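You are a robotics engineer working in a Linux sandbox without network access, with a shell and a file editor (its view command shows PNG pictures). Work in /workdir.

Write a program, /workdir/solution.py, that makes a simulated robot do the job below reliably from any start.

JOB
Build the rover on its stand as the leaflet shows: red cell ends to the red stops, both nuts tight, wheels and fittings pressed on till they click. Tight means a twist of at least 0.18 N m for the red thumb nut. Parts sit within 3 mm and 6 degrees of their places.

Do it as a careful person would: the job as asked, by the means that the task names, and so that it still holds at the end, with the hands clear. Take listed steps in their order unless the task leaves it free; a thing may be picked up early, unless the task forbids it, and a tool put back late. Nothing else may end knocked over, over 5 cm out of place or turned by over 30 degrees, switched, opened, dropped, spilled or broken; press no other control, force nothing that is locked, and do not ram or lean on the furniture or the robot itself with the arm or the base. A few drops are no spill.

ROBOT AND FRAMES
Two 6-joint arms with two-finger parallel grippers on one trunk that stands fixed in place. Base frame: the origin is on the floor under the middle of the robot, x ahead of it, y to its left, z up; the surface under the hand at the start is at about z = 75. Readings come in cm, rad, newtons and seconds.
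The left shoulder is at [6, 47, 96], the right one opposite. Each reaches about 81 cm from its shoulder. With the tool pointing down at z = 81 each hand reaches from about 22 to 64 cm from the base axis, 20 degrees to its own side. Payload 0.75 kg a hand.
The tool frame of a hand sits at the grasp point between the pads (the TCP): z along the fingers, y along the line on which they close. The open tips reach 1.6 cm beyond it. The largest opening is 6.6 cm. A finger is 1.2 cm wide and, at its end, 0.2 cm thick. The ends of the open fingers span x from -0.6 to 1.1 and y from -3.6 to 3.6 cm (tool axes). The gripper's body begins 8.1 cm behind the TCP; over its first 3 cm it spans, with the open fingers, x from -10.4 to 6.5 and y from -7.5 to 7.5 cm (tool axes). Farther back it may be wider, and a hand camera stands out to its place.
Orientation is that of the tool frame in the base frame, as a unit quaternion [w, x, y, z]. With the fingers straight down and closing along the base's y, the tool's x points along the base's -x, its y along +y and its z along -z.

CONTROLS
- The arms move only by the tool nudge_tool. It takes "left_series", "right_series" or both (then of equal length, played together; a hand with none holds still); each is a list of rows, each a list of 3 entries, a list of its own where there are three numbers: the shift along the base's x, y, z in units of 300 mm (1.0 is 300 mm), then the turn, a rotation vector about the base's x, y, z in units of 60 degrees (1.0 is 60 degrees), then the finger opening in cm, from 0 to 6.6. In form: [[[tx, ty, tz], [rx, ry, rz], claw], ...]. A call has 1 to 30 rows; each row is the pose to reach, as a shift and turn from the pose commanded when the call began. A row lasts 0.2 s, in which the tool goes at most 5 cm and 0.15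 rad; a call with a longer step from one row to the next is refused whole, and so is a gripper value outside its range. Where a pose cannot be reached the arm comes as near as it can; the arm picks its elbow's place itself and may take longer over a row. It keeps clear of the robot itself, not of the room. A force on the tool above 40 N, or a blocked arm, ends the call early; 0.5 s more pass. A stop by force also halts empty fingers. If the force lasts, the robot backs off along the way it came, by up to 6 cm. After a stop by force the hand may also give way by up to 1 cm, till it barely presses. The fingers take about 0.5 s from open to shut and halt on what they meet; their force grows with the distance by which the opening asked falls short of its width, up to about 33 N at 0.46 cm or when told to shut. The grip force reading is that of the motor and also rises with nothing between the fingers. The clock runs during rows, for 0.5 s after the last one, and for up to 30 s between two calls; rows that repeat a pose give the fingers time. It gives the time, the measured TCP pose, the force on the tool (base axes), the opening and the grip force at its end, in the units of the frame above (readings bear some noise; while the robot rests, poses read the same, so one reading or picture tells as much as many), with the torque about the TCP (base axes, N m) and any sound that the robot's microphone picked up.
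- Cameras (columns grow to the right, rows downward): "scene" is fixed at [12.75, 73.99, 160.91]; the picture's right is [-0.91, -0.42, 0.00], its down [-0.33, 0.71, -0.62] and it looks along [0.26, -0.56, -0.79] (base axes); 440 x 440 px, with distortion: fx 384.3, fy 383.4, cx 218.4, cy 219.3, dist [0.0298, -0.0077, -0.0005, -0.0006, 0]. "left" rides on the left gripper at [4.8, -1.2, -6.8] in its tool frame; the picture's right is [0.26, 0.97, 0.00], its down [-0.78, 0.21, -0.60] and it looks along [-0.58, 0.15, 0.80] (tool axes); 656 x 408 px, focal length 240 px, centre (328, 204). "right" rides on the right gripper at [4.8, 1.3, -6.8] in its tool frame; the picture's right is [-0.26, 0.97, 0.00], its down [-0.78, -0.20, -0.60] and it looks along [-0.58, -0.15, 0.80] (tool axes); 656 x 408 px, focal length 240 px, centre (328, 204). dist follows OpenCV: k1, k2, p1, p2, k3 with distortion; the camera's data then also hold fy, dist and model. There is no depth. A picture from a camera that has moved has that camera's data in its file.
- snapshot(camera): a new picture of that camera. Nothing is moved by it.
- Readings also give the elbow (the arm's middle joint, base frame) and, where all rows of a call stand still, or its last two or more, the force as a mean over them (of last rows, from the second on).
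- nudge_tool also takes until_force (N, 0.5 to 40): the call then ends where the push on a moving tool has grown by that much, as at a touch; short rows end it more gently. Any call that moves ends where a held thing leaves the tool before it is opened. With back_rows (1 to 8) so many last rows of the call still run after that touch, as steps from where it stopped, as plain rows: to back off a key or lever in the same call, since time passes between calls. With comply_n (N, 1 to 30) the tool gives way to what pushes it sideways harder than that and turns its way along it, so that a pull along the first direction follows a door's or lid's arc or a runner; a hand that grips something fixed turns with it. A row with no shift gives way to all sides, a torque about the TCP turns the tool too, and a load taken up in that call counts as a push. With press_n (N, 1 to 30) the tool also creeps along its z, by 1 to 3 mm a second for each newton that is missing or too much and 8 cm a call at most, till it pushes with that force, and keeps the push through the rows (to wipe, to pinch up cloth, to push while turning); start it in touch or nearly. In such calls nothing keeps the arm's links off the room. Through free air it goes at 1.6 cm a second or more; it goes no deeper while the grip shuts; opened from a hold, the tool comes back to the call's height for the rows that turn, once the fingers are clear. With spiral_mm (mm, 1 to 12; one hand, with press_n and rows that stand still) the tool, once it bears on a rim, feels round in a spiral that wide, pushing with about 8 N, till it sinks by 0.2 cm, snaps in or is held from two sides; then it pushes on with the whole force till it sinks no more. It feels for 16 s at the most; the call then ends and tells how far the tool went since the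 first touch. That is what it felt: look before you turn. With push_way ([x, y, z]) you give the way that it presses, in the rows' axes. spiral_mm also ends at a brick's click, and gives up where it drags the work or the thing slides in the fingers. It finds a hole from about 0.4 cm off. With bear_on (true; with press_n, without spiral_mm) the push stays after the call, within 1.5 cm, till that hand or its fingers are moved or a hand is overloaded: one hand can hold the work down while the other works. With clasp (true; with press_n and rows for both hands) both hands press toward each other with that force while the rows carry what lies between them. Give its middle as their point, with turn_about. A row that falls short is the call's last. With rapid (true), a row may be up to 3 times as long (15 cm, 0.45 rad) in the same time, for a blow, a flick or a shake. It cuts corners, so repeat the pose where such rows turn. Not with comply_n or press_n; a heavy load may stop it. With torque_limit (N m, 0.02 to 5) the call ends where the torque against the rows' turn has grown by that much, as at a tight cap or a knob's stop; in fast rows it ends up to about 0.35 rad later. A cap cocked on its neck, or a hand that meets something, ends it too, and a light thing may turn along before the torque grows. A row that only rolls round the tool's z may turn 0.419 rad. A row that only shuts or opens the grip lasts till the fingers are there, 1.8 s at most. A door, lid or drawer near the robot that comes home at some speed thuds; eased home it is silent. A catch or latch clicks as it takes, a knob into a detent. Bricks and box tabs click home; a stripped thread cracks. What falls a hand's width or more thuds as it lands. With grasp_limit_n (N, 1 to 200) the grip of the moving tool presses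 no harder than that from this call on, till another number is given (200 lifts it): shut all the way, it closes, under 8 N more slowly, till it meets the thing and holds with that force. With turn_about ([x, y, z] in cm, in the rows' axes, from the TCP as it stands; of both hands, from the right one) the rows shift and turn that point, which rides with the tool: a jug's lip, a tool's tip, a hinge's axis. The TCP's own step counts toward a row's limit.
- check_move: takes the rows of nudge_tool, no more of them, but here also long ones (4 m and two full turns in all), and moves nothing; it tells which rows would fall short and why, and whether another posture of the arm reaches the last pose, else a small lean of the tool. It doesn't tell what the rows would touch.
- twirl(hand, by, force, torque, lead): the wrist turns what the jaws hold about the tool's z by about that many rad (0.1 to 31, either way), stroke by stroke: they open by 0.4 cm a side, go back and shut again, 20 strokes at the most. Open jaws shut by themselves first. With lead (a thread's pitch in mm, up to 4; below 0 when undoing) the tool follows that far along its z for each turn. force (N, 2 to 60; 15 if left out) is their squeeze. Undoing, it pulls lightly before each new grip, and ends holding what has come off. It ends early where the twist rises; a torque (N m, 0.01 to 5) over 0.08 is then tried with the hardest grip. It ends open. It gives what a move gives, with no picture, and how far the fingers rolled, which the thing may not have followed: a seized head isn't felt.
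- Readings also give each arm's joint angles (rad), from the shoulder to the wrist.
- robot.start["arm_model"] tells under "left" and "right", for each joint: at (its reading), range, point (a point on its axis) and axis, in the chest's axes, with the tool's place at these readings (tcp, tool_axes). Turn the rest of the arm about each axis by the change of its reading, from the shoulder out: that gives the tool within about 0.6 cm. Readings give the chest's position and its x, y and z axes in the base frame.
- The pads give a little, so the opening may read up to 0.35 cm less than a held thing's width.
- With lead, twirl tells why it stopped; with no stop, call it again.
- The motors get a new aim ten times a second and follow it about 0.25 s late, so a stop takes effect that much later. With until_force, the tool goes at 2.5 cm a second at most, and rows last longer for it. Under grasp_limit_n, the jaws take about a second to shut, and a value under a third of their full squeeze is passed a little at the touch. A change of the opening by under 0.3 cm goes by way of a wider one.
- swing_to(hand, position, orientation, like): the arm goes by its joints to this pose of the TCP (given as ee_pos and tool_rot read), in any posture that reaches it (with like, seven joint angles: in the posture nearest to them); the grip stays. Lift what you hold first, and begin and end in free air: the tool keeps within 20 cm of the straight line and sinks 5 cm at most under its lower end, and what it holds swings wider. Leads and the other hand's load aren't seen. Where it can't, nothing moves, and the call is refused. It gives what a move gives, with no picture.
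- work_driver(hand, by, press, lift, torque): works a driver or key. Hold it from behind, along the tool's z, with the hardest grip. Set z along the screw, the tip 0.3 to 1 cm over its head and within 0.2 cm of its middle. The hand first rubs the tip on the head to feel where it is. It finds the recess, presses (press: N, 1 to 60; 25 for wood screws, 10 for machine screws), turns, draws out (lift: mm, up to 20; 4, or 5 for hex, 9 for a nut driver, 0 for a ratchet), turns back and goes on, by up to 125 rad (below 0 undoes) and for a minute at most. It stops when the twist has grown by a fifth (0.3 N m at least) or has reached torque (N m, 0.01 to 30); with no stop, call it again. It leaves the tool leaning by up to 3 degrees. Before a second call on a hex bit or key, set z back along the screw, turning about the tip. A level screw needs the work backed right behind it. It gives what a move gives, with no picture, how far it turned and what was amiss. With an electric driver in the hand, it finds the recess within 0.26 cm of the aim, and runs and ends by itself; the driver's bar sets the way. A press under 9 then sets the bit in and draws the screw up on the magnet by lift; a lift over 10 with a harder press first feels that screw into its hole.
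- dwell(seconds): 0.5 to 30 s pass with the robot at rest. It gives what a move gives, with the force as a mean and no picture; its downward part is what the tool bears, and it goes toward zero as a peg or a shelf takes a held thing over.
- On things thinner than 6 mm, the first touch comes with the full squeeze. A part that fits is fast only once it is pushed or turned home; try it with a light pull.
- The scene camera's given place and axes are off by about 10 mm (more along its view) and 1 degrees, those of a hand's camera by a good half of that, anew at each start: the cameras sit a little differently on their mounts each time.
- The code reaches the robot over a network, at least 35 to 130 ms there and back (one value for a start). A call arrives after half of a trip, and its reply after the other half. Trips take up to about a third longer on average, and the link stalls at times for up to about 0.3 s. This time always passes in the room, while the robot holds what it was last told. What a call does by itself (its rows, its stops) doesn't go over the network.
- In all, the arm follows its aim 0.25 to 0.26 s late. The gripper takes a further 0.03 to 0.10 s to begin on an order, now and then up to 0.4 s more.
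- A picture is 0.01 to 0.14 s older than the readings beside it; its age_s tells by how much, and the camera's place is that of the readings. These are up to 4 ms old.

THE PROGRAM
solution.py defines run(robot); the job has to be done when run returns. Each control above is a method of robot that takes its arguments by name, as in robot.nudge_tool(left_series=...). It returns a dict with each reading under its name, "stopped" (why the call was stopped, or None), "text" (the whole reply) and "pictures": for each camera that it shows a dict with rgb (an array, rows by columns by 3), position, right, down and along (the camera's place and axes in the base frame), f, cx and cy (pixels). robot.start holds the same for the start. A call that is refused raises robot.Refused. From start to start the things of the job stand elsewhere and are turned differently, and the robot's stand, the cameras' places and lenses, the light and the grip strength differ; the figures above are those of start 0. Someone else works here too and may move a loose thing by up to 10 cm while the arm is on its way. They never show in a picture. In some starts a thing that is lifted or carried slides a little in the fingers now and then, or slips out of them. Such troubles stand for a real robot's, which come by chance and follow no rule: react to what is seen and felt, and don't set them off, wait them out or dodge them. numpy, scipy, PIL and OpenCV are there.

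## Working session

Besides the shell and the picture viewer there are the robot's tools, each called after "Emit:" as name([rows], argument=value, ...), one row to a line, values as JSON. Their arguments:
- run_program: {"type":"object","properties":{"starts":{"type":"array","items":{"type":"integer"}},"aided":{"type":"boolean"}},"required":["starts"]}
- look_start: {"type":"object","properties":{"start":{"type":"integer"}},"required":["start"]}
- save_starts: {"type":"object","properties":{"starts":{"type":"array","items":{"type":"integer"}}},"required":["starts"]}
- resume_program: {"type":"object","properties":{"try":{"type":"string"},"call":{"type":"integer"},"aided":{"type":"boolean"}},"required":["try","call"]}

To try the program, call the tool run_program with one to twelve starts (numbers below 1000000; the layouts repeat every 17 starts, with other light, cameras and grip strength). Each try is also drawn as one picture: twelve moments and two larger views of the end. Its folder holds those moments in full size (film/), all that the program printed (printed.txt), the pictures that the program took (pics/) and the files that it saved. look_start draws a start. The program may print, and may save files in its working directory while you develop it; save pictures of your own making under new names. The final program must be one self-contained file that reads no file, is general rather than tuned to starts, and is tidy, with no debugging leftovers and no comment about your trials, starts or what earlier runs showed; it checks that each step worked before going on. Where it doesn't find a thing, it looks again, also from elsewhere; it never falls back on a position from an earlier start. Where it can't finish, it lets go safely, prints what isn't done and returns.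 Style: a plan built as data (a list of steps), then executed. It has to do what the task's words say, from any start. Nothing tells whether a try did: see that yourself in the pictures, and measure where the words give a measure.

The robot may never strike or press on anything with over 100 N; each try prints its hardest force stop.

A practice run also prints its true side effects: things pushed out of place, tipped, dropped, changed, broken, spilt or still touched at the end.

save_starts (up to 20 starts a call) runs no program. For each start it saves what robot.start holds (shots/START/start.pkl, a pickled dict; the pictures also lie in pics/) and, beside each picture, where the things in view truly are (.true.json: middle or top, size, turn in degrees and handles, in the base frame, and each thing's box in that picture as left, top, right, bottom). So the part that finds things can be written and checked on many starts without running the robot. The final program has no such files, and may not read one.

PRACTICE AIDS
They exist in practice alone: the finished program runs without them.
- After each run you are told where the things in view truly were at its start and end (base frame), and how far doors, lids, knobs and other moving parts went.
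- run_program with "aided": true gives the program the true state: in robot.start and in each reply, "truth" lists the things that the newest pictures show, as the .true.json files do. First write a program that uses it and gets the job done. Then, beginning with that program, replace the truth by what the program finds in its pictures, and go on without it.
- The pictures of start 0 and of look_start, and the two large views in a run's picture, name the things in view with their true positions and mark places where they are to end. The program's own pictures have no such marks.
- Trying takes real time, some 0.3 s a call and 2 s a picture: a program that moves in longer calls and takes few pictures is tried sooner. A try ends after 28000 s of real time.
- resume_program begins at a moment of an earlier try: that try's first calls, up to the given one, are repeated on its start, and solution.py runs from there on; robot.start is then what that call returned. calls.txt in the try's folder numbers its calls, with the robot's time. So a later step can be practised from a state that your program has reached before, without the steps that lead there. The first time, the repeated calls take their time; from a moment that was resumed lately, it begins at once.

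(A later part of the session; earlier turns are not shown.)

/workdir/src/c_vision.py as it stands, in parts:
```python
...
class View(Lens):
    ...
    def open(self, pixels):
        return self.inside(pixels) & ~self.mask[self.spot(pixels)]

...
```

```bash
cd /workdir && sed -n 322,345p runs/032_start52/log.txt | cut -c1-190; echo; sed -n 340,358p runs/031_start38/log.txt | cut -c1-190; echo; sed -n 632,652p runs/031_start47/log.txt | cut -c1-190; echo; sed -n 750,768p runs/031_start51/log.txt | cut -c1-190
```

```text
[347 470s]   see chassis True q0.86 sh0.53 n337 d [-0.01  0.01 -0.  ] [ 0. -0. -0.]
[347 470s]   see bumper True q0.73 sh0.80 n229 d [-0.  0.  0.] [-0.1 -0.  -0. ]
[350 473s]   settled [0.04 0.02 0.18] [-0.1  0.   0.2] F [ 3.5 -1.5 -0.4]
[350 473s]   misfit 1.17 0.05 0.2 off seat [-0.04 -0.02  1.17] [ 0.1 -0.1 -0.2]
[351 474s]   bore [-0.09 -0.04 -0.3 ] [0.1 0.4 0.1] F [-4.7  1.1  2.5] gap 3.08
[352 474s]   see chassis True q0.92 sh0.54 n324 d [-0.01  0.02  0.  ] [ 0. -0. -0.]
[352 474s]   see bumper True q0.83 sh0.80 n229 d [ 0.   -0.01 -0.  ] [ 0.2 -0.   0.1]
[352 474s]   misfit 0.99 0.11 0.4 off seat [ 0.1  -0.04  0.99] [ 0.3 -0.3 -0.1]
[353 476s]   bore [ 0.01 -0.08  0.05] [-0.2  0.1  0.2] F [0.2 0.  0.8] gap 3.08
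[354 476s]   see chassis True q0.81 sh0.48 n324 d [-0.   -0.02 -0.01] [ 0.  -0.   0.1]
[354 476s]   see bumper True q0.79 sh0.80 n226 d [-0. -0.  0.] [ 0.1 -0.   0.1]
[354 476s]   misfit 0.43 0.03 0.4 off seat [0.   0.02 0.43] [ 0.4 -0.2 -0.2]
[355 477s]    ! nudge_tool None ['heard: snap']
[355 477s]   bore [-0.02 -0.05 -0.14] [-0.1  0.1  0. ] F [-1.6 -0.3  4.5] gap 3.08
[355 477s] enter True
[356 479s]    ! nudge_tool None ['heard: pop']
[356 479s]   jaws left (4.36,) gap 4.36
[358 481s]    ! nudge_tool None ['heard: snap']
[358 481s]   jaws left (0,) gap 3.08
[358 481s]   misfit 0.18 0.11 0.3 off seat [-0.03  0.09  0.18] [ 0.3  0.  -0.1]
[360 482s]   see chassis True q0.78 sh0.52 n351 d [-0.05 -0.01 -0.14] [0.  0.3 0. ]
[360 482s]   see bumper True q0.89 sh0.80 n225 d [0.08 0.01 0.13] [-0.3 -0.3 -0.3]
[362 484s]   see chassis True q0.77 sh0.53 n361 d [-0.03  0.01 -0.11] [ 0.1  0.4 -0. ]
[362 484s]   see bumper True q0.90 sh0.84 n226 d [0.03 0.01 0.03] [-0.2  0.6 -0.1]

[383 519s]   see chassis True q0.80 sh0.49 n395 d [-0.01  0.01 -0.02] [ 0. -0. -0.]
[383 519s]   see bumper True q0.80 sh0.92 n267 d [-0.  0.  0.] [-0.3 -0.  -0.1]
[385 520s]   see chassis True q0.86 sh0.51 n366 d [ 0.   -0.01 -0.01] [0. 0. 0.]
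[385 520s]   see bumper True q0.72 sh0.92 n270 d [ 0.02 -0.   -0.  ] [0.  0.3 0. ]
[388 524s]   settled [-0.05  0.   -0.04] [ 0.  -0.1 -0. ] F [ 3.1 -1.  -1.5]
[389 525s]   bore [-0.03 -0.04 -0.02] [ 0.1  0.2 -0.1] F [-0.3 -0.4  1.1] gap 3.08
[390 525s]   see chassis True q0.71 sh0.52 n339 d [-0.01  0.   -0.01] [ 0. -0.  0.]
[390 525s]   see bumper True q0.64 sh0.92 n267 d [-0.01 -0.   -0.  ] [ 0.2 -0.2  0.1]
[390 525s]   misfit 0.62 0.04 0.5 off seat [-0.02 -0.03  0.62] [ 0.2  0.4 -0.1]
[391 526s]   bore [-0.06 -0.03 -0.09] [ 0.3  0.2 -0. ] F [-1.8  2.3  2.3] gap 3.08
[392 526s]   see chassis True q0.74 sh0.54 n350 d [-0.01 -0.01  0.  ] [0. 0. 0.]
[392 526s]   see bumper True q0.67 sh0.92 n262 d [-0.   -0.01 -0.  ] [-0.1 -0.2 -0. ]
[392 526s]   misfit 0.16 0.03 0.6 off seat [-0.02 -0.01  0.15] [ 0.   0.6 -0. ]
[393 528s]    ! nudge_tool None ['heard: snap']
[393 528s]   bore [-0.02 -0.05 -0.08] [ 0.2  0.3 -0. ] F [-4.3  1.6  3.2] gap 3.08
[393 528s] press_home True
[393 528s] enter (0, 0) True
[395 530s]   jaws left (4.36,) gap 4.39
[397 531s]   see chassis True q0.81 sh0.79 n613 d [-0.01  0.01 -0.03] [-0.1 -0.  -0. ]

[692 1038s]   see deck True q1.03 sh0.29 n45 d [-0.03 -0.01 -0.02] [-0.1  0.2 -0.3]
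[692 1038s]   see sensor True q0.78 sh1.00 n145 d [ 0.01  0.01 -0.01] [-1.3  0.5 -1.1]
[695 1041s]   settled [-0.   -0.03 -0.04] [ 0.  0. -0.] F [ 2.1 -2.4 -2.4]
[696 1042s]   bore [-0.04 -0.11 -0.22] [ 0.1  0.1 -0.5] F [-4.5  1.6  5.3] gap 4.39
[697 1042s]   see deck True q0.87 sh0.27 n50 d [-0.06  0.    0.01] [ 0.   0.1 -0.2]
[697 1042s]   see sensor True q0.82 sh0.97 n134 d [-0.05 -0.   -0.01] [-0.4 -2.9 -0.1]
[697 1042s]   misfit 0.63 0.15 3.3 off seat [-0.18  0.11  0.63] [ 0.1 -3.1  1. ]
[698 1044s]   bore [-0.21  0.01 -0.25] [ 0.4  0.4 -0.2] F [-1.6  1.3  1.7] gap 4.39
[699 1044s]   see deck True q1.06 sh0.28 n42 d [-0.03 -0.02 -0.06] [-0.1  0.1 -0.1]
[699 1044s]   see sensor True q0.85 sh0.96 n131 d [ 0.03  0.   -0.01] [ 0.2  0.5 -0. ]
[699 1044s]   misfit 0.29 0.08 0.4 off seat [ 0.08 -0.01  0.29] [-0.4  0.1 -0.1]
[700 1045s]   bore [-0.21  0.03 -0.31] [0.  0.2 0.1] F [ 2.8 -0.9  2.4] gap 4.39
[701 1046s]   bore [-0.21  0.02 -0.37] [0.1 0.3 0. ] F [ 2.8 -0.9  3.6] gap 4.39
[702 1047s]    ! nudge_tool None ['heard: snap']
[702 1047s]   bore [-0.23  0.02 -0.34] [0.1 0.5 0. ] F [ 4.9 -1.6  2.4] gap 4.39
[702 1047s] press_home True
[702 1047s] enter (0, 0) True
[703 1048s]    ! nudge_tool None ['heard: pop']
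[704 1049s]   jaws left (5.4,) gap 5.36
[706 1050s]   see deck True q1.10 sh0.37 n153 d [-0.07  0.02  0.01] [-0.  -0.1 -0. ]
[706 1050s]   see sensor True q1.43 sh0.96 n87 d [-0.08  0.03  0.03] [-2.  -0.1  0. ]

[880 1310s]   see sensor True q1.40 sh1.00 n154 d [ 0.01  0.01 -0.01] [-0.3  0.1 -0.1]
[887 1316s]   settled [ 0.07 -0.03  0.06] [ 0.  -0.3 -0.2] F [ 0.6  0.9 -1.3]
[888 1318s]   bore [-0.02  0.06 -0.18] [0.1 0.2 0.1] F [-0.2 -0.8  1.8] gap 4.38
[889 1318s]   see deck True q0.78 sh0.34 n239 d [-0.02  0.02  0.  ] [-0.  -0.   0.1]
[889 1318s]   see sensor True q1.37 sh0.99 n161 d [ 0.01  0.01 -0.  ] [-0.3  0.1 -0.2]
[889 1318s]   misfit 0.53 0.12 0.5 off seat [-0.11 -0.06  0.53] [-0.4 -0.3 -0. ]
[890 1319s]   bore [-0.09  0.05 -0.31] [0.1 0.3 0. ] F [-2.4  1.7  1.2] gap 4.38
[891 1319s]   see deck True q0.75 sh0.33 n240 d [-0.01  0.    0.01] [-0. -0.  0.]
[891 1319s]   see sensor True q1.24 sh1.00 n163 d [-0.   -0.01  0.  ] [ 0.2 -0.   0.1]
[891 1319s]   misfit 0.32 0.07 0.2 off seat [-0.04 -0.07  0.32] [ 0.1 -0.2  0.1]
[892 1320s]   bore [-0.15  0.08 -0.31] [-0.2  0.3  0.1] F [-1.6  1.   1.3] gap 4.38
[893 1322s]    ! nudge_tool None ['heard: snap']
[893 1322s]   bore [-0.09  0.06 -0.25] [ 0.2  0.4 -0.1] F [1.  0.6 0.8] gap 4.38
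[893 1322s] press_home True
[893 1322s] enter (0, 0) True
[894 1322s]    ! nudge_tool None ['heard: pop']
[895 1323s]   jaws left (5.4,) gap 5.4
[897 1325s]   see deck True q1.01 sh0.80 n491 d [-0.1   0.02 -0.  ] [-0.3 -0.1 -0. ]
[897 1325s]   see sensor True q1.47 sh1.00 n106 d [-0.16  0.   -0.02] [ 0.  -1.1 -0.2]
```

```bash
cd /workdir && for r in runs/031_start38 runs/031_start51 runs/031_start47 runs/032_start57 runs/032_start54 runs/032_start64; do echo == $r; python - <<E
import re
L=open('$r/log.txt').read().splitlines()
for i,l in enumerate(L):
    if 'heard: snap' in l:
        n=0;j=i-1
        while 'bore' in L[j]: n+=1;j-=1
        k=j
        while 'misfit' not in L[k]: k-=1
        print(l[:14], 'steps',n+1, L[k][12:60].strip(), '|', L[i+1][12:120].strip())
E
done
```

```text
== runs/031_start38
[393 528s]     steps 1 misfit 0.16 0.03 0.6 off seat [-0.02 -0.01  0.1 | bore [-0.02 -0.05 -0.08] [ 0.2  0.3 -0. ] F [-4.3  1.6  3.2] gap 3.08
[755 1120s]    steps 1 misfit 0.06 0.04 0.3 off seat [-0.01 -0.04  0. | bore [-0.02 -0.14 -0.13] [-0.1  0.1 -0.3] F [0.5 1.  0.5] gap 4.82
[809 1176s]    steps 4 misfit 0.35 0.05 0.6 off seat [-0.01  0.05  0. | bore [ 0.02  0.03 -0.51] [ 0.   0.2 -0. ] F [-1.9 -0.5 10.2] gap 4.69
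[863 1255s]    steps 2 misfit 0.16 0.03 0.4 off seat [-0.02  0.04  0. | bore [-0.13  0.04 -0.29] [0.  0.2 0.1] F [-1.   1.7  3.7] gap 1.1
[894 1297s]    steps 1 misfit 0.17 0.11 0.3 off seat [-0.08 -0.07  0. | bore [-0.04  0.04 -0.23] [0.2 0.  0. ] F [0.9 0.6 7.6] gap 4.63
[964 1367s]    steps 6 misfit 0.14 0.20 0.2 off seat [ 0.09 -0.19  0. | bore [ 0.57  0.42 -0.04] [ 0.2 -0.3  1.2] F [-8.   1.3  7.4] gap 5.86
[1014 1441s]   steps 4 misfit 0.30 0.12 0.3 off seat [-0.1  -0.07  0 | bore [-0.35 -0.35 -0.17] [-0.1  0.4 -0.4] F [ 6.1  0.8 -2. ] gap 5.84
[1057 1497s]   steps 1 misfit 0.65 0.18 0.1 off seat [ 0.09 -0.15  0 | bore [ 0.21 -0.07 -0.01] [-0.1 -0.  -0.2] F [-4.5 -5.3  2.4] gap 5.85
[1159 1622s]   steps 7 misfit 0.13 0.10 0.3 off seat [-0.03 -0.11  0 | bore [-0.48 -0.48 -0.07] [-0.   0.6 -0.5] F [ 8.4 -0.8 -2.5] gap 5.85
== runs/031_start51
[464 592s]     steps 1 misfit 0.23 0.02 0.3 off seat [-0.02 -0.02  0.2 | bore [-0.11  0.02 -0.08] [0.1 0.3 0.1] F [ 2.6 -2.6  8.7] gap 3.09
[893 1322s]    steps 2 misfit 0.32 0.07 0.2 off seat [-0.04 -0.07  0. | bore [-0.09  0.06 -0.25] [ 0.2  0.4 -0.1] F [1.  0.6 0.8] gap 4.38
[916 1353s]    steps 2 misfit 0.15 0.05 0.3 off seat [-0.02 -0.04  0. | bore [ 0.03  0.03 -0.31] [-0.1  0.1 -0. ] F [-0.2 -1.1  5.9] gap 4.71
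[955 1410s]    steps 1 misfit 0.09 0.08 0.0 off seat [0.07 0.03 0.09] | bore [-0.08 -0.18 -0.07] [-0.1  0.  -0.1] F [-0.8  2.5  1.9] gap 1.09
[992 1460s]    steps 2 misfit 0.19 0.06 0.1 off seat [-0.06  0.    0. | bore [-0.05 -0.09 -0.33] [-0.   0.1 -0. ] F [-4.9  4.2  3. ] gap 4.63
[1026 1505s]   steps 4 misfit 0.25 0.14 0.3 off seat [-0.02 -0.13  0 | bore [-0.12 -0.49 -0.01] [-0.2 -0.2 -0.1] F [-7.6  4.3  1.7] gap 5.84
[1410 1842s]   steps 2 misfit 0.20 0.18 0.2 off seat [-0.18 -0.03  0 | bore [ 0.08  0.29 -0.16] [0.4 0.3 0.3] F [ 5.7 -6.6 -2.8] gap 2.07
[1493 1944s]   steps 3 misfit 0.32 0.14 0.1 off seat [-0.11 -0.09  0 | bore [-0.04 -0.36 -0.03] [-0.2 -0.1  0. ] F [-4.1  4.4  0.4] gap 5.88
[1527 1986s]   steps 1 misfit 0.59 0.08 0.6 off seat [ 0.05 -0.05  0 | bore [-0.07  0.17 -0.05] [0.3 0.2 0.1] F [-3.4 -7.9  2.8] gap 5.83
== runs/031_start47
[339 439s]     steps 3 misfit 0.12 0.07 0.7 off seat [0.02 0.07 0.12] | bore [-0.08  0.   -0.3 ] [ 0.1  0.2 -0.3] F [-2.2  0.4  1.6] gap 3.11
[702 1047s]    steps 3 misfit 0.29 0.08 0.4 off seat [ 0.08 -0.01  0. | bore [-0.23  0.02 -0.34] [0.1 0.5 0. ] F [ 4.9 -1.6  2.4] gap 4.39
[737 1089s]    steps 1 misfit 0.20 0.04 0.6 off seat [-0.01  0.04  0. | bore [-0.11 -0.   -0.13] [-0.2 -0.2 -0.2] F [-0.5  0.   4.3] gap 4.68
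== runs/032_start57
[424 578s]     steps 2 misfit 0.14 0.08 0.3 off seat [ 0.01 -0.07  0.1 | bore [-0.11  0.01 -0.18] [-0.1  0.2 -0.1] F [ 6.3 -3.9 -0.6] gap 3.1
[799 1199s]    steps 4 misfit 0.15 0.07 0.5 off seat [-0.01 -0.08  0. | bore [ 0.01  0.14 -0.43] [0.4 0.5 0.3] F [-3.   0.4  3.9] gap 4.34
== runs/032_start54
[515 676s]     steps 3 misfit 0.11 0.08 0.3 off seat [-0.07  0.    0.1 | bore [-0.13  0.05 -0.28] [ 0.2  0.3 -0.1] F [-0.2  1.5  5.8] gap 3.09
== runs/032_start64
[284 422s]     steps 1 misfit 0.35 0.06 0.4 off seat [-0.04  0.02  0.3 | bore [ 0.02 -0.02 -0.1 ] [-0.1  0.1  0. ] F [ 2.5 -0.3  5.3] gap 3.11
```

```bash
cd /workdir && cat src/b_parts.py | sed -n 1,145p | cut -c1-170; grep -n "class Solid" -A32 src/a_geometry.py; cat dev/sub.py
```

```text
# ---------------------------------------------------------------- the things on the table

SIGNS = (1, -1)
LYING = rot_y(PI / 2)


def guide(xs, ys, zs, material, lead_x=0.0, lead_y=0.0):
    """A wall whose first x and y faces are bevelled at the top."""
    top = (xs[0] + np.sign(xs[1] - xs[0]) * lead_x, xs[1]), (ys[0] + np.sign(ys[1] - ys[0]) * lead_y, ys[1])
    return Solid([*itertools.product(xs, ys, (zs[0], zs[1] - 0.18)), *itertools.product(*top, zs[1:])], material)


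def stand_shape():
    pins = [lathe([(0, 0.375), (0.6, 0.375), (0.9, 0.22)], "metal", 0, 2.2 * s) for s in SIGNS]
    return [slab((-7.5, 7.5), (-5, 5), (-2.7, -1.76), 0.15, "slate"),
            slab((-5.53, 5.53), (-4.21, 4.21), (-1.76, 0), 0.1, "wood"), *pins]


def chassis_shape():
    holes = [rod((0, 0.4), 0.43, "open", 0, 2.2 * s) for s in SIGNS]
    solids = [slab((-9.49, 11.4), (-5.8, 5.8), (0, 0.4), 1.0, "orange", holes)]
    for a in SIGNS:
        solids += [box((9.23 * a, 9.5 * a), (-4, 4), (0.4, 2.89), "orange"), rod((0.4, 2.95), 0.7, "orange", 0, 4.7 * a),
                   lathe([(2.95, 0.29), (3.81, 0.29), (4.0, 0.2)], "metal", 0, 4.7 * a),
                   lathe([(0.4, 0.3), (1.38, 0.3), (1.5, 0.21)], "orange", 10.5, 2.8 * a),
                   box((6.2 * a - 1.35, 6.2 * a + 1.35), (-0.2, 0.2), (0.4, 1.59), "orange")]
        for b in SIGNS:
            solids.append(guide((2 * a - 1.23, 2 * a + 1.23), (3.35 * b, 3.69 * b), (0.4, 2.1),
                                "red" if a == b else "black", lead_y=0.12))
            for c in SIGNS:
                xs = (6.2 * a + 1.35 * c, 6.2 * a + 1.65 * c)
                solids += [guide(xs, (0.2 * b, b), (0.4, 2.1), "orange", 0.12),
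                           guide(xs, (4.6 * b, 5.55 * b), (0.4, 2.1), "orange", 0.12),
                           guide((6.2 * a + 0.41 * c, xs[1]), (5.55 * b, 5.8 * b), (0.4, 2.11), "orange", 0.12, 0.12),
                           guide((2 * a + 0.98 * c, 2 * a + 1.23 * c), (2.41 * b, 3.35 * b), (0.4, 1.46), "black", 0.1)]
    return solids


def motor_shape():
    return [rod((0, 0.44), 1.2, "black"), rod((0.44, 3.04), 1.21, "metal"), rod((3.04, 5.13), 1.245, "steel"),
            rod((5.13, 5.39), 0.355, "steel"), rod((5.39, 6.72), 0.28, "metal")]


def cell_shape():
    return [rod((0, 5.45), 0.9, "teal"), rod((5.45, 6.39), 0.9, "red"), rod((6.39, 6.5), 0.42, "metal")]


def bumper_shape():
    holes = [rod((0, 1.37), 0.31, "open", 0, 2.8 * s) for s in SIGNS]
    lamps = [rod((0.79, 1.0), 0.42, "yellow").at(shift(0, 0.8 * s, 2.19) @ LYING) for s in SIGNS]
    strip = lathe([(-4.88, 0.2), (-4.52, 0.45), (4.52, 0.45), (4.88, 0.2)], "black").at(shift(1, 0, 0.69) @ rot_x(PI / 2))
    return [slab((-0.78, 0.9), (-4.79, 4.79), (0, 1.37), 0.4, "white", holes),
            slab((-0.72, 0.79), (-1.59, 1.59), (1.37, 2.64), 0.15, "white"), strip, *lamps]


def deck_shape():
    holes = [rod((0, 0.3), 0.35, "open", 0, 4.7 * s) for s in SIGNS]
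    headers = [box((-7.6, -3.22), (1.75 * s, 2.28 * s), (0.3, 1.14), "black") for s in SIGNS]
    return [slab((-9.5, 9.5), (-5.6, 5.6), (0.05, 0.3), 1.0, "blue", holes), *headers,
            rod((0.3, 2.81), 1.29, "blue", 2.4, 0, [rod((1.75, 2.81), 0.83, "blue", 2.4, 0)]),
            box((7.65, 8.8), (-1.08, 1.08), (0.3, 1.19), "slate"),
            rod((0.3, 1.5), 0.66, "yellow", -8.22, 4.5, [rod((0.3, 1.5), 0.4, "open", -8.22, 4.5)])]


def nut_shape():
    knob = [(0.6, 1.2), (0.7, 1.28), (1.5, 1.28), (1.6, 1.19)]
    return [lathe(knob, "red", holes=[rod((0.6, 1.6), 0.32, "red")]), rod((0, 0.6), 0.8, "red")]


def sensor_shape():
    eyes = [rod((-0.46, 0.74), 0.8, "metal").at(shift(0, 1.32 * s, 2.15) @ LYING) for s in SIGNS]
    return [box((-0.62, -0.46), (-2.25, 2.25), (1.1, 3.2), "blue"), box((-0.6, 0.55), (-0.9, 0.9), (0.72, 1.1), "black"),
            box((-0.03, 0.03), (-0.71, 0.71), (0, 0.72), "yellow"), *eyes]


def board_shape():
    solids = [box((-3, 3), (-2.4, 2.4), (1.11, 1.27), "green"), box((-3, -1.6), (-0.62, 0.62), (1.27, 2.2), "metal"),
              box((-0.1, 1.28), (-0.69, 0.69), (1.27, 1.38), "black"), rod((1.27, 1.89), 0.3, "slate", 2.19, 0.82),
              box((2.03, 2.28), (-1.13, -0.43), (1.27, 1.56), "metal")]
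    for s in SIGNS:
        solids += [box((-2.03, 2.03), (1.76 * s, 2.22 * s), (1.27, 1.84), "black"),
                   box((-2.03, 2.03), (1.87 * s, 2.13 * s), (0.7, 1.11), "black"),
                   box((-1.95, 1.95), (1.97 * s, 2.03 * s), (0, 0.7), "faint")]
    return solids


def antenna_shape():
    return [rod((0, 0.84), 0.29, "faint"), lathe([(0.84, 0.6), (3.45, 0.6), (3.85, 0.414)], "black"),
            lathe([(3.85, 0.414), (8.54, 0.317), (8.68, 0.13)], "black")]


def lidar_shape():
    return [rod((0, 0.95), 0.8, "white"), rod((0.95, 2.23), 2.38, "white"), rod((2.23, 3.0), 2.2, "slate"),
            lathe([(3.0, 2.38), (3.48, 2.38), (3.8, 2.14)], "white")]


def wheel_shape():
    return [rod((0, 1.2), 0.77, "yellow"), rod((1.2, 3.41), 2.22, "yellow"),
            lathe([(1.22, 2.65), (1.48, 2.94), (3.1, 2.94), (3.39, 2.65)], "black")]


class Kind:
    """A sort of thing. Its key material draws the eye; downs are the sides it can lie on, the usual one first."""

    def __init__(self, name, count, solids, key, clarity, downs, is_round=False, raised=0.2, flatness=(0.5, 5)):
        self.name, self.count, self.solids, self.key, self.round = name, count, solids, CODE[key], is_round
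        self.raised, self.flatness, self.clarity = raised, flatness, clarity
        corners = np.concatenate([solid.corners for solid in solids])
        self.low, self.high = corners.min(0), corners.max(0)
        self.middle, self.size = (self.low + self.high) / 2, norm(self.high - self.low) / 2
        self.hull = Solid(corners[ConvexHull(corners).vertices], "open")
        self.points, self.normals, self.materials = skin(solids, max(0.3, self.size / 28))
        self.sample = thinned(self.points + 50 * self.materials[:, None], self.size / 14)
        self.fine, self.coarse = (self.points[thinned(self.points, spacing)] for spacing in (0.4, 1.3))
        biggest = max(solids, key=lambda solid: solid.radius)
        self.pivot = {"chassis": np.zeros(3), "motor": np.array([0, 0, 2.6]), "cell": self.middle}.get(name, biggest.centre)
        self.rests = []
        for down in downs:
            lying = pose(axes=turn_onto(unit(down), [0, 0, -1]))
            self.rests.append(shift(z=-carry(lying, corners)[:, 2].min()) @ lying)

    def twins(self, where):
        """The pose turned end for end, if that looks much the same."""
        if self.round and abs(where[2, 2]) > 0.9 or self.name == "stand":
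            return []
        pivot = carry(where, self.pivot)
        return [pose(pivot) @ rot_z(PI) @ pose(-pivot) @ where]


UNDER, OVER, FRONT, BACK, FLANK = (0, 0, -1), (0, 0, 1), (1, 0, 0), (-1, 0, 0), (0, 1, 0)
STAND = Kind("stand", 1, stand_shape(), "wood", 0.69, [UNDER], raised=0, flatness=(0.05, 0.2))
CHASSIS = Kind("chassis", 1, chassis_shape(), "orange", 0.54, [UNDER, OVER], raised=0.4, flatness=(0.3, 1))
DECK = Kind("deck", 1, deck_shape(), "blue", 0.54, [UNDER, OVER], raised=0.9)
WHEEL = Kind("wheel", 4, wheel_shape(), "black", 0.67, [FRONT, OVER, (0.5, 0, -1)], True, 0.4, (0.3, 3))
CELL = Kind("cell", 2, cell_shape(), "teal", 0.5, [FRONT, UNDER], True, 0.4, (0.3, 3))
MOTOR = Kind("motor", 4, motor_shape(), "metal", 0.66, [FRONT, UNDER], True, 0.4, (0.3, 3))
BOARD = Kind("board", 1, board_shape(), "green", 0.54, [UNDER, OVER])
NUT = Kind("nut", 2, nut_shape(), "red", 0.77, [UNDER, OVER, FRONT], True)
BUMPER = Kind("bumper", 1, bumper_shape(), "black", 0.52, [UNDER, BACK, FRONT, OVER], raised=0.4)
LIDAR = Kind("lidar", 1, lidar_shape(), "white", 0.64, [UNDER, OVER, FRONT], True)
SENSOR = Kind("sensor", 1, sensor_shape(), "blue", 0.46, [FRONT, BACK, UNDER, OVER, FLANK])
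ANTENNA = Kind("antenna", 1, antenna_shape(), "black", 0.76, [UNDER, FRONT], True, 0.4)
KIT = STAND, CHASSIS, DECK, WHEEL, CELL, MOTOR, BOARD, NUT, BUMPER, LIDAR, SENSOR, ANTENNA
131:class Solid:
132-    """A convex body of one material; holes are convex bodies cut out of it."""
133-
134-    def __init__(self, corners, material, holes=()):
135-        self.corners = np.array(corners, float)
136-        self.material = material
137-        self.holes = list(holes)
138-        hull = ConvexHull(self.corners)
139-        same = np.abs(hull.equations[:, None] - hull.equations[None]).max(2) < 1e-6
140-        first, face = np.unique(same.argmax(1), return_inverse=True)
141-        self.planes = hull.equations[first]
142-        edges = [(*np.delete(hull.simplices[i], k), face[i], face[j])
143-                 for i, row in enumerate(hull.neighbors) for k, j in enumerate(row)
144-                 if j > i and face[i] != face[j]]
145-        self.edges = np.array(edges)
146-        self.sharp = (self.planes[self.edges[:, 2], :3] * self.planes[self.edges[:, 3], :3]).sum(1) < 0.8
147-        self.centre = (self.corners.min(0) + self.corners.max(0)) / 2
148-        self.radius = np.linalg.norm(self.corners - self.centre, axis=1).max()
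149-
150-    def at(self, where):
151-        out = object.__new__(Solid)
152-        out.__dict__.update(self.__dict__)
153-        out.corners, out.centre = carry(where, self.corners), carry(where, self.centre)
154-        normals = self.planes[:, :3] @ where[:3, :3].T
155-        out.planes = np.c_[normals, self.planes[:, 3] - normals @ where[:3, 3]]
156-        out.holes = [hole.at(where) for hole in self.holes]
157-        return out
158-
159-    def span(self, eye, rays):
160-        """Where rays enter and leave, and through which planes."""
161-        slope = rays @ self.planes[:, :3].T
162-        reach = -(self.planes[:, :3] @ eye + self.planes[:, 3]) / np.where(slope == 0, 1e-12, slope)
163-        enter, leave = np.where(slope < 0, reach, -np.inf), np.where(slope >= 0, reach, np.inf)
def sub(p,*pairs):
    p='/workdir/src/'+p+'.py' if '.' not in p else p; s=open(p).read()
    for a,b in zip(pairs[::2],pairs[1::2]):
        assert s.count(a)==1,(p,a,s.count(a)); s=s.replace(a,b)
    open(p,'w').write(s)
```

```bash
cd /workdir && grep -n "isn't seen" -B12 runs/032_start52/log.txt | cut -c1-170 | head -70; cat dev/stub.py | head -80
```

```text
5-[22 56s] burden 4.2 [55.16 25.4 ] -177
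6-[22 56s]   rehearse 
7-[22 56s] burden 0.9 [55.16 25.4 ] 3
8-[22 56s]   rehearse 
9-[22 56s] STATE fit the chassis
10-[22 56s] route chassis [53.18 69.64 77.52] left grip 11 lean 15 relay None
11-[24 81s]   see chassis True q1.21 sh0.69 n501 d [-0.11 -0.04 -0.06] [-0.2  0.4 -0.1]
12-[26 82s]   see chassis True q1.13 sh0.66 n496 d [-0.01 -0.02 -0.01] [-0.  0. -0.]
13-[30 86s]   settled [-0.01 -0.03  0.06] [-0.2  0.2 -0. ] F [0.3 0.5 0.1]
14-[33 90s]   settled [ 0.02 -0.09 -0.02] [ 0.  -0.1 -0. ] F [ 1.8  1.  -0.4]
15-[34 91s]   jaws left (0,) gap 3.32
16-[38 100s]   see chassis True q0.93 sh0.43 n244 d [ 0.03 -0.04  0.04] [-0.1 -0.  -0.3]
17:[38 100s] TROUBLE fit the chassis the stand isn't seen peek < approach < mount
18-[43 105s]   see chassis True q0.99 sh0.42 n243 d [ 0. -0.  0.] [-0.  0.  0.]
19:[43 105s] TROUBLE fit the chassis the stand isn't seen peek < approach < mount
--
427-[446 573s] press_home False
428-[446 573s] enter False
429-[446 573s]   misfit -0.72 0.41 0.6 off seat [ 0.39  0.07 -0.72] [ 0.2 -0.5 -0.1]
430-[448 575s]   see chassis True q0.82 sh0.58 n408 d [-0.05 -0.01 -0.16] [0.5 0.1 0.1]
431-[448 575s]   see bumper True q0.72 sh0.87 n253 d [-0.04 -0.01 -0.03] [ 0.3 -0.9  0.3]
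432-[448 575s] TROUBLE fit the bumper the bumper doesn't go in insert < mount
433-[452 580s]    ! nudge_tool None ['heard: pop']
434-[453 580s]   see chassis False q0.04 sh0.58 n438 d [0. 0. 0.] [0. 0. 0.]
435-[453 580s]   see bumper False q0.21 sh0.86 n263 d [0. 0. 0.] [0. 0. 0.]
436-[453 580s]   see bumper True q0.64 sh0.86 n318 d [0.91 0.02 0.07] [-0.1 22.6 -0.4]
437-[455 582s]   see chassis False q0.07 sh0.57 n532 d [0. 0. 0.] [0. 0. 0.]
438-[455 582s]   see bumper True q0.81 sh0.96 n315 d [ 0.03 -0.01 -0.02] [-0.   0.6  0. ]
439:[455 582s] TROUBLE fit the bumper the chassis isn't seen peek < approach < mount
--
466-[496 652s]   see chassis True q0.64 sh0.59 n280 d [ 0.01  0.11 -0.29] [-0.2  0.6  0.1]
467-[496 652s]   see bumper True q0.67 sh0.98 n272 d [-0.13 -0.18  0.03] [-0.2 -3.3 -0.5]
468-[498 656s]   see chassis None q0.90 sh0.14 n13 d [0. 0. 0.] [0. 0. 0.]
469-[498 656s]   see bumper False q0.54 sh0.97 n274 d [0. 0. 0.] [0. 0. 0.]
470-[498 656s]   see bumper False q0.54 sh0.97 n273 d [0. 0. 0.] [0. 0. 0.]
471-[498 656s]   see bumper False q0.54 sh0.97 n273 d [0. 0. 0.] [0. 0. 0.]
472-[498 656s]   see bumper True q0.54 sh0.97 n274 d [-0. -0. -0.] [-0.   0.2  0.1]
473-[500 658s]   see chassis True q0.55 sh0.16 n16 d [ 0.02 -0.   -0.12] [-0.1  0.3 -0. ]
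474-[500 658s]   see bumper False q0.29 sh0.86 n187 d [0. 0. 0.] [0. 0. 0.]
475-[500 658s]   see bumper False q0.29 sh0.86 n187 d [0. 0. 0.] [0. 0. 0.]
476-[500 658s]   see bumper False q0.28 sh0.86 n190 d [0. 0. 0.] [0. 0. 0.]
477-[500 658s]   see bumper False q0.29 sh0.86 n187 d [0. 0. 0.] [0. 0. 0.]
478:[500 658s] TROUBLE fit the bumper the bumper isn't seen in the fingers check_hold < approach < mount
--
491-[516 687s]   settled [ 0.04 -0.   -0.11] [-0.2 -0.   0.5] F [ 0.6 -0.1  0.8]
492-[518 689s]   settled [-0.1   0.08  0.01] [0.  0.3 0.1] F [1.3 0.2 0.5]
493-[519 690s]   jaws left (0,) gap 3.05
494-[522 697s]   see chassis True q0.65 sh0.59 n274 d [-0.    0.06 -0.19] [-0.1  0.3  0. ]
495-[522 697s]   see bumper True q0.69 sh0.97 n242 d [-0.13 -0.08  0.02] [-0.7 -3.3 -0.4]
496-[524 700s]   see chassis True q0.73 sh0.15 n18 d [ 0.05 -0.01 -0.16] [-0.   0.3  0. ]
497-[524 700s]   see bumper True q0.61 sh0.96 n241 d [-0.  0. -0.] [0.1 0.2 0.1]
498-[526 702s]   see chassis True q0.68 sh0.16 n20 d [-0.01  0.08  0.02] [-0.1  0.   0.3]
499-[526 702s]   see bumper False q0.27 sh0.83 n179 d [0. 0. 0.] [0. 0. 0.]
500-[526 702s]   see bumper False q0.27 sh0.83 n178 d [0. 0. 0.] [0. 0. 0.]
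501-[526 702s]   see bumper False q0.27 sh0.83 n180 d [0. 0. 0.] [0. 0. 0.]
502-[526 702s]   see bumper False q0.27 sh0.83 n179 d [0. 0. 0.] [0. 0. 0.]
503:[526 702s] TROUBLE fit the bumper the bumper isn't seen in the fingers check_hold < approach < mount
--
521-[551 745s]   see chassis None q0.87 sh0.14 n12 d [0. 0. 0.] [0. 0. 0.]
522-[551 745s]   see bumper True q0.55 sh0.96 n250 d [0.   0.01 0.  ] [0.2 0.4 0.1]
523-[553 746s]   see chassis True q0.75 sh0.17 n23 d [-0.02  0.08 -0.05] [-0.   0.2  0.2]
524-[553 746s]   see bumper False q0.47 sh0.87 n188 d [0. 0. 0.] [0. 0. 0.]
525-[553 746s]   see bumper False q0.47 sh0.87 n188 d [0. 0. 0.] [0. 0. 0.]
526-[553 746s]   see bumper False q0.47 sh0.87 n188 d [0. 0. 0.] [0. 0. 0.]
527-[553 746s]   see bumper True q0.47 sh0.87 n188 d [ 0.01  0.   -0.  ] [ 0.2  0.7 -0. ]
528-[555 748s]   see chassis True q0.69 sh0.18 n25 d [-0.02 -0.02 -0.07] [-0.1  0.3 -0.1]
529-[555 748s]   see bumper False q0.29 sh0.60 n195 d [0. 0. 0.] [0. 0. 0.]
530-[555 748s]   see bumper False q0.29 sh0.60 n195 d [0. 0. 0.] [0. 0. 0.]
531-[555 748s]   see bumper False q0.29 sh0.60 n195 d [0. 0. 0.] [0. 0. 0.]
532-[555 748s]   see bumper False q0.29 sh0.60 n195 d [0. 0. 0.] [0. 0. 0.]
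# kinematic stand-in with perfect sight, for catching slips in the code and the planning
import runpy,sys,os,pickle,numpy as np,time
D='/tmp/stub'+sys.argv[1]*sys.argv[1].isdigit(); os.makedirs(D,exist_ok=True); os.chdir(D)
G={'__name__':'sol'}; exec(compile(open('/workdir/solution.py').read(),'solution.py','exec'),G); globals().update({k:v for k,v in G.items() if k[:2]!='__'})
class Robot:
    class Refused(Exception): pass
    def __init__(s,n):
        s.start=pickle.load(open(f'/workdir/shots/{n}/start.pkl','rb')); s.r={k:v for k,v in s.start.items()}; s.r['text']=''; s.r['stopped']=None; s.n=0; s.rows=0; s.pics=0
        s.T={k:Linkage(k).tool(np.delete(s.r[k+'_joint angles'],2)) for k in ('left','right')}
    def nudge_tool(s,**kw):
        for side in s.T:
            rows=kw.get(side+'_series')
            if not rows: continue
            assert len(rows)<=30; last=s.T[side]
            for p,w,c in rows:
                T=moved(s.T[side],np.r_[np.array(p)*30,np.array(w)*PI/3]); d=step_between(last,T); assert norm(d[:3])<=5 and (norm(d[3:])<=.15 or norm(d[:3])<1e-6 and norm(d[3:])<.419),d; last=T
            s.T[side]=T; q=Linkage(side).joints(T); s.r[side+'_joint angles']=list(np.insert(q,2,0)); s.r[side+'_ee_pos']=list(T[:3,3])
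            s.r[side+'_finger_gap']=c if c>0 else s.width
            s.r['time_s']+=len(rows)*.2+.6
        return dict(s.r)
    def snapshot(s,camera): s.pics+=1; return dict(s.r)
    def __getattr__(s,k): return lambda **kw: dict(s.r)
Arm.PLAY=Arm.PLAY_PER_CM=np.zeros(6); Arm.SAG=np.zeros(6); Arm.STIFFNESS=np.ones(6)*1e9
class V: pass
_e=exposure; G['exposure']=lambda v,*a:(0,0,0) if isinstance(v,V) else _e(v,*a); Workshop.linked=lambda s:True
def snap(s): s.robot.snapshot(camera=s.side); return V()
Arm.snapshot=snap; Eye.calibrate=lambda s,v:1; World.observe=lambda *a,**k:True; World.check_ends=lambda *a:None; World.discover=lambda *a:None
_take=Workshop.take
def take(s,thing,arm,grip,tool): R.width=grip.width-.1; return _take(s,thing,arm,grip,tool)
Workshop.take=take
_roll=Builder.roll; twist=[0]
def roll(s,arm,axis,hold,a,b,push=None):
    _roll(s,arm,axis,hold,a,b,push); twist[0]+=(a-b) if push else 0; arm.torque=np.array([0,0,.3 if twist[0]>37 else .05])
Builder.roll=roll
_screw=Builder.screw
def screw(s,*a): twist[0]=0; return _screw(s,*a)
Builder.screw=screw
_bear=Builder.press_home
def ph(s,arm,seat,aside): arm.heard+=' snap'; return True
Builder.press_home=ph; Chart.add=lambda *a:None; Eye.aim=lambda *a:None
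def survey(s):
    import glob
    F=sorted(glob.glob(f'/workdir/runs/*_start{n}/state_*.pkl'),key=lambda f:(-int(f.split('/')[3][:3]),int(f.split('_')[-1][:-4])))
    if n>33:
        old=Unpickler(open([f for f in F if not f.endswith('_0.pkl')][0],'rb')).load(); s.world.chart=old.world.chart
        L=[(t.kind.name,t.pose,t.credit) for t in old.world.things]
        for k in s.arms: s.arms[k].tool.offsets=old.arms[k].tool.offsets; s.arms[k].tool.adjust(np.zeros(12))
    else: s.world.chart.__dict__.update(pickle.load(open(f'/workdir/dev/sv/chart{n}.pkl','rb'))); L=pickle.load(open(f'/workdir/dev/sv/sv{n}.pkl','rb'))[0]
    for name,where,credit in L:
        k=[k for k in KIT if k.name==name][0]; t=Thing(s.world.filter,k); t.local=where; t.credit=credit; s.world.things.append(t)
    for k in KIT:
        for t in sorted(s.world.of(k),key=lambda t:-t.credit)[k.count:]: s.world.things.remove(t)
PLAN[0]=(PLAN[0][0],survey,[])
PLAN[:]=[(a,getattr(Builder,f.__name__,f) if f is not survey else f,c) for a,f,c in PLAN]
for n in map(int,sys.argv[1:]):
    R=Robot(n if n<34 else 17+n%17); t=time.time(); G['run'](R); print(n,'sim %.0fs pics %d cpu %.0fs'%(R.r['time_s'],R.pics,time.time()-t))
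```

```bash
cd /workdir && cat dev/redo.py | head -50; sed -n 19,40p runs/032_start52/log.txt | cut -c1-170; ls runs/032_start52/state* | head -30 | tr '\n' ' '; cat dev/t1.py
```

```text
# helpers: load a saved state, redo fits on recorded pictures
exec(open('/workdir/dev/show.py').read().split("if __name__")[0])
class Unp(pickle.Unpickler):
    def persistent_load(s,p): return {'kind':lambda:KINDS[p[1]],'grip':lambda:GRIPS[KINDS[p[1][0]]][p[1][1]],'robot':lambda:None,'none':lambda:None,'class':lambda:globals()[p[1]]}[p[0]]()
def state(run,c): return Unp(open(f'/workdir/runs/{run}/state_{c}.pkl','rb')).load()
def fits(run): return pickle.load(open(f'/workdir/runs/{run}/fits.pkl','rb'))
def fitted(run,c,name): v=getview(run,c); return [v.camera@f[3] for f in fits(run) if f[0]==v.call and f[1]==name][-1]
[43 105s] TROUBLE fit the chassis the stand isn't seen peek < approach < mount
[48 115s]   see chassis True q0.95 sh0.42 n240 d [-0. -0. -0.] [-0.1 -0.1  0. ]
[49 116s]   settled [-0.02 -0.03 -0.15] [-0.1  0.3  0.4] F [-3.2 -0.7 -1. ]
[50 118s]   bore [-0.04 -0.03 -0.24] [-0.1  0.3  0.2] F [-3.  -1.   2.3] gap 3.32
[51 120s]   jaws left (3.9,) gap 3.87
[55 126s]   see stand True q0.89 sh1.00 n292 d [ 0.02 -0.   -0.01] [-0.  0. -0.]
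[55 126s] route chassis [53.15 69.63 77.56] left grip 10 lean 16 relay None
[57 130s]   see chassis True q0.96 sh0.89 n912 d [ 0.11  0.03 -0.04] [-0.4  0.8  0.4]
[59 132s]   see chassis True q0.98 sh0.85 n871 d [-0.01  0.    0.  ] [-0. -0.  0.]
[60 133s]   settled [ 0.    0.01 -0.06] [0.  0.1 0.1] F [-4.7 -1.5  0. ]
[62 136s]   settled [-0.02  0.05  0.12] [-0.1 -0.1  0.2] F [ 4.6  1.6 -1.7]
[63 136s]   jaws left (0,) gap 3.29
[67 145s]   see stand True q0.74 sh0.49 n59 d [-0.09 -0.01 -0.09] [-0.  -0.2  0.1]
[67 145s]   see chassis True q0.89 sh0.58 n436 d [-0.07  0.03  0.01] [-0.1  0.2 -0.5]
[69 148s]   see chassis True q0.95 sh0.60 n435 d [-0.  0.  0.] [-0.  -0.1 -0. ]
[71 149s]   see chassis True q0.95 sh0.60 n437 d [-0. -0. -0.] [-0. -0.  0.]
[73 150s]   see chassis True q0.94 sh0.60 n436 d [-0. -0.  0.] [ 0. -0. -0.]
[73 150s]   settled [-0.04 -0.02  0.02] [-0.3 -0.4  0.2] F [-0.6  0.1 -1. ]
[73 150s]   misfit 1.13 0.05 0.5 off seat [0.05 0.01 1.12] [ 0.3  0.3 -0.2]
[74 152s]   bore [-0.04  0.06 -0.27] [ 0.1 -0.3 -0.3] F [-4.5  1.6  6. ] gap 3.29
[75 152s]   see chassis True q0.95 sh0.60 n435 d [ 0.  0. -0.] [-0.   0.1 -0. ]
[75 152s]   misfit 0.88 0.05 0.4 off seat [ 0.06 -0.01  0.87] [0.1 0.2 0.3]
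runs/032_start52/state_0.pkl runs/032_start52/state_120.pkl runs/032_start52/state_151.pkl runs/032_start52/state_183.pkl runs/032_start52/state_22.pkl runs/032_start52/state_223.pkl runs/032_start52/state_275.pkl runs/032_start52/state_330.pkl runs/032_start52/state_87.pkl def attempt(builder, name, action, arguments):
    try:
        action(builder, *arguments); return True
    except (Trouble, builder.robot.Refused) as trouble:
        say('TROUBLE', name, trouble, ' < '.join(f.name for f in traceback.extract_tb(trouble.__traceback__)[:0:-1] if f.name != 'new')); print('[%d] %s: %s' % (DEV['calls'], name, str(trouble)[:70]))
        DEV['troubles'] = DEV.get('troubles', 0) + 1
        if DEV['troubles'] > 14: raise RuntimeError('too many troubles')
        return False
def run(robot):
    b = begin(robot)
    try:
        for b.step in range(getattr(b, 'step', 0), len(PLAN)):
            step = PLAN[b.step]; save_state(b, step[0]); DEV['quiet'] = b.step == 0
            if not carry_out(b, step): print('FAILED', step[0]); break
            if b.step == 0: things(b)
        else: print('BUILT')
        carry_out(b, ("park", Builder.park, []))
    except Exception:
        say(traceback.format_exc()[-1500:]); print('CRASH', traceback.format_exc()[-200:])
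    finish()
```

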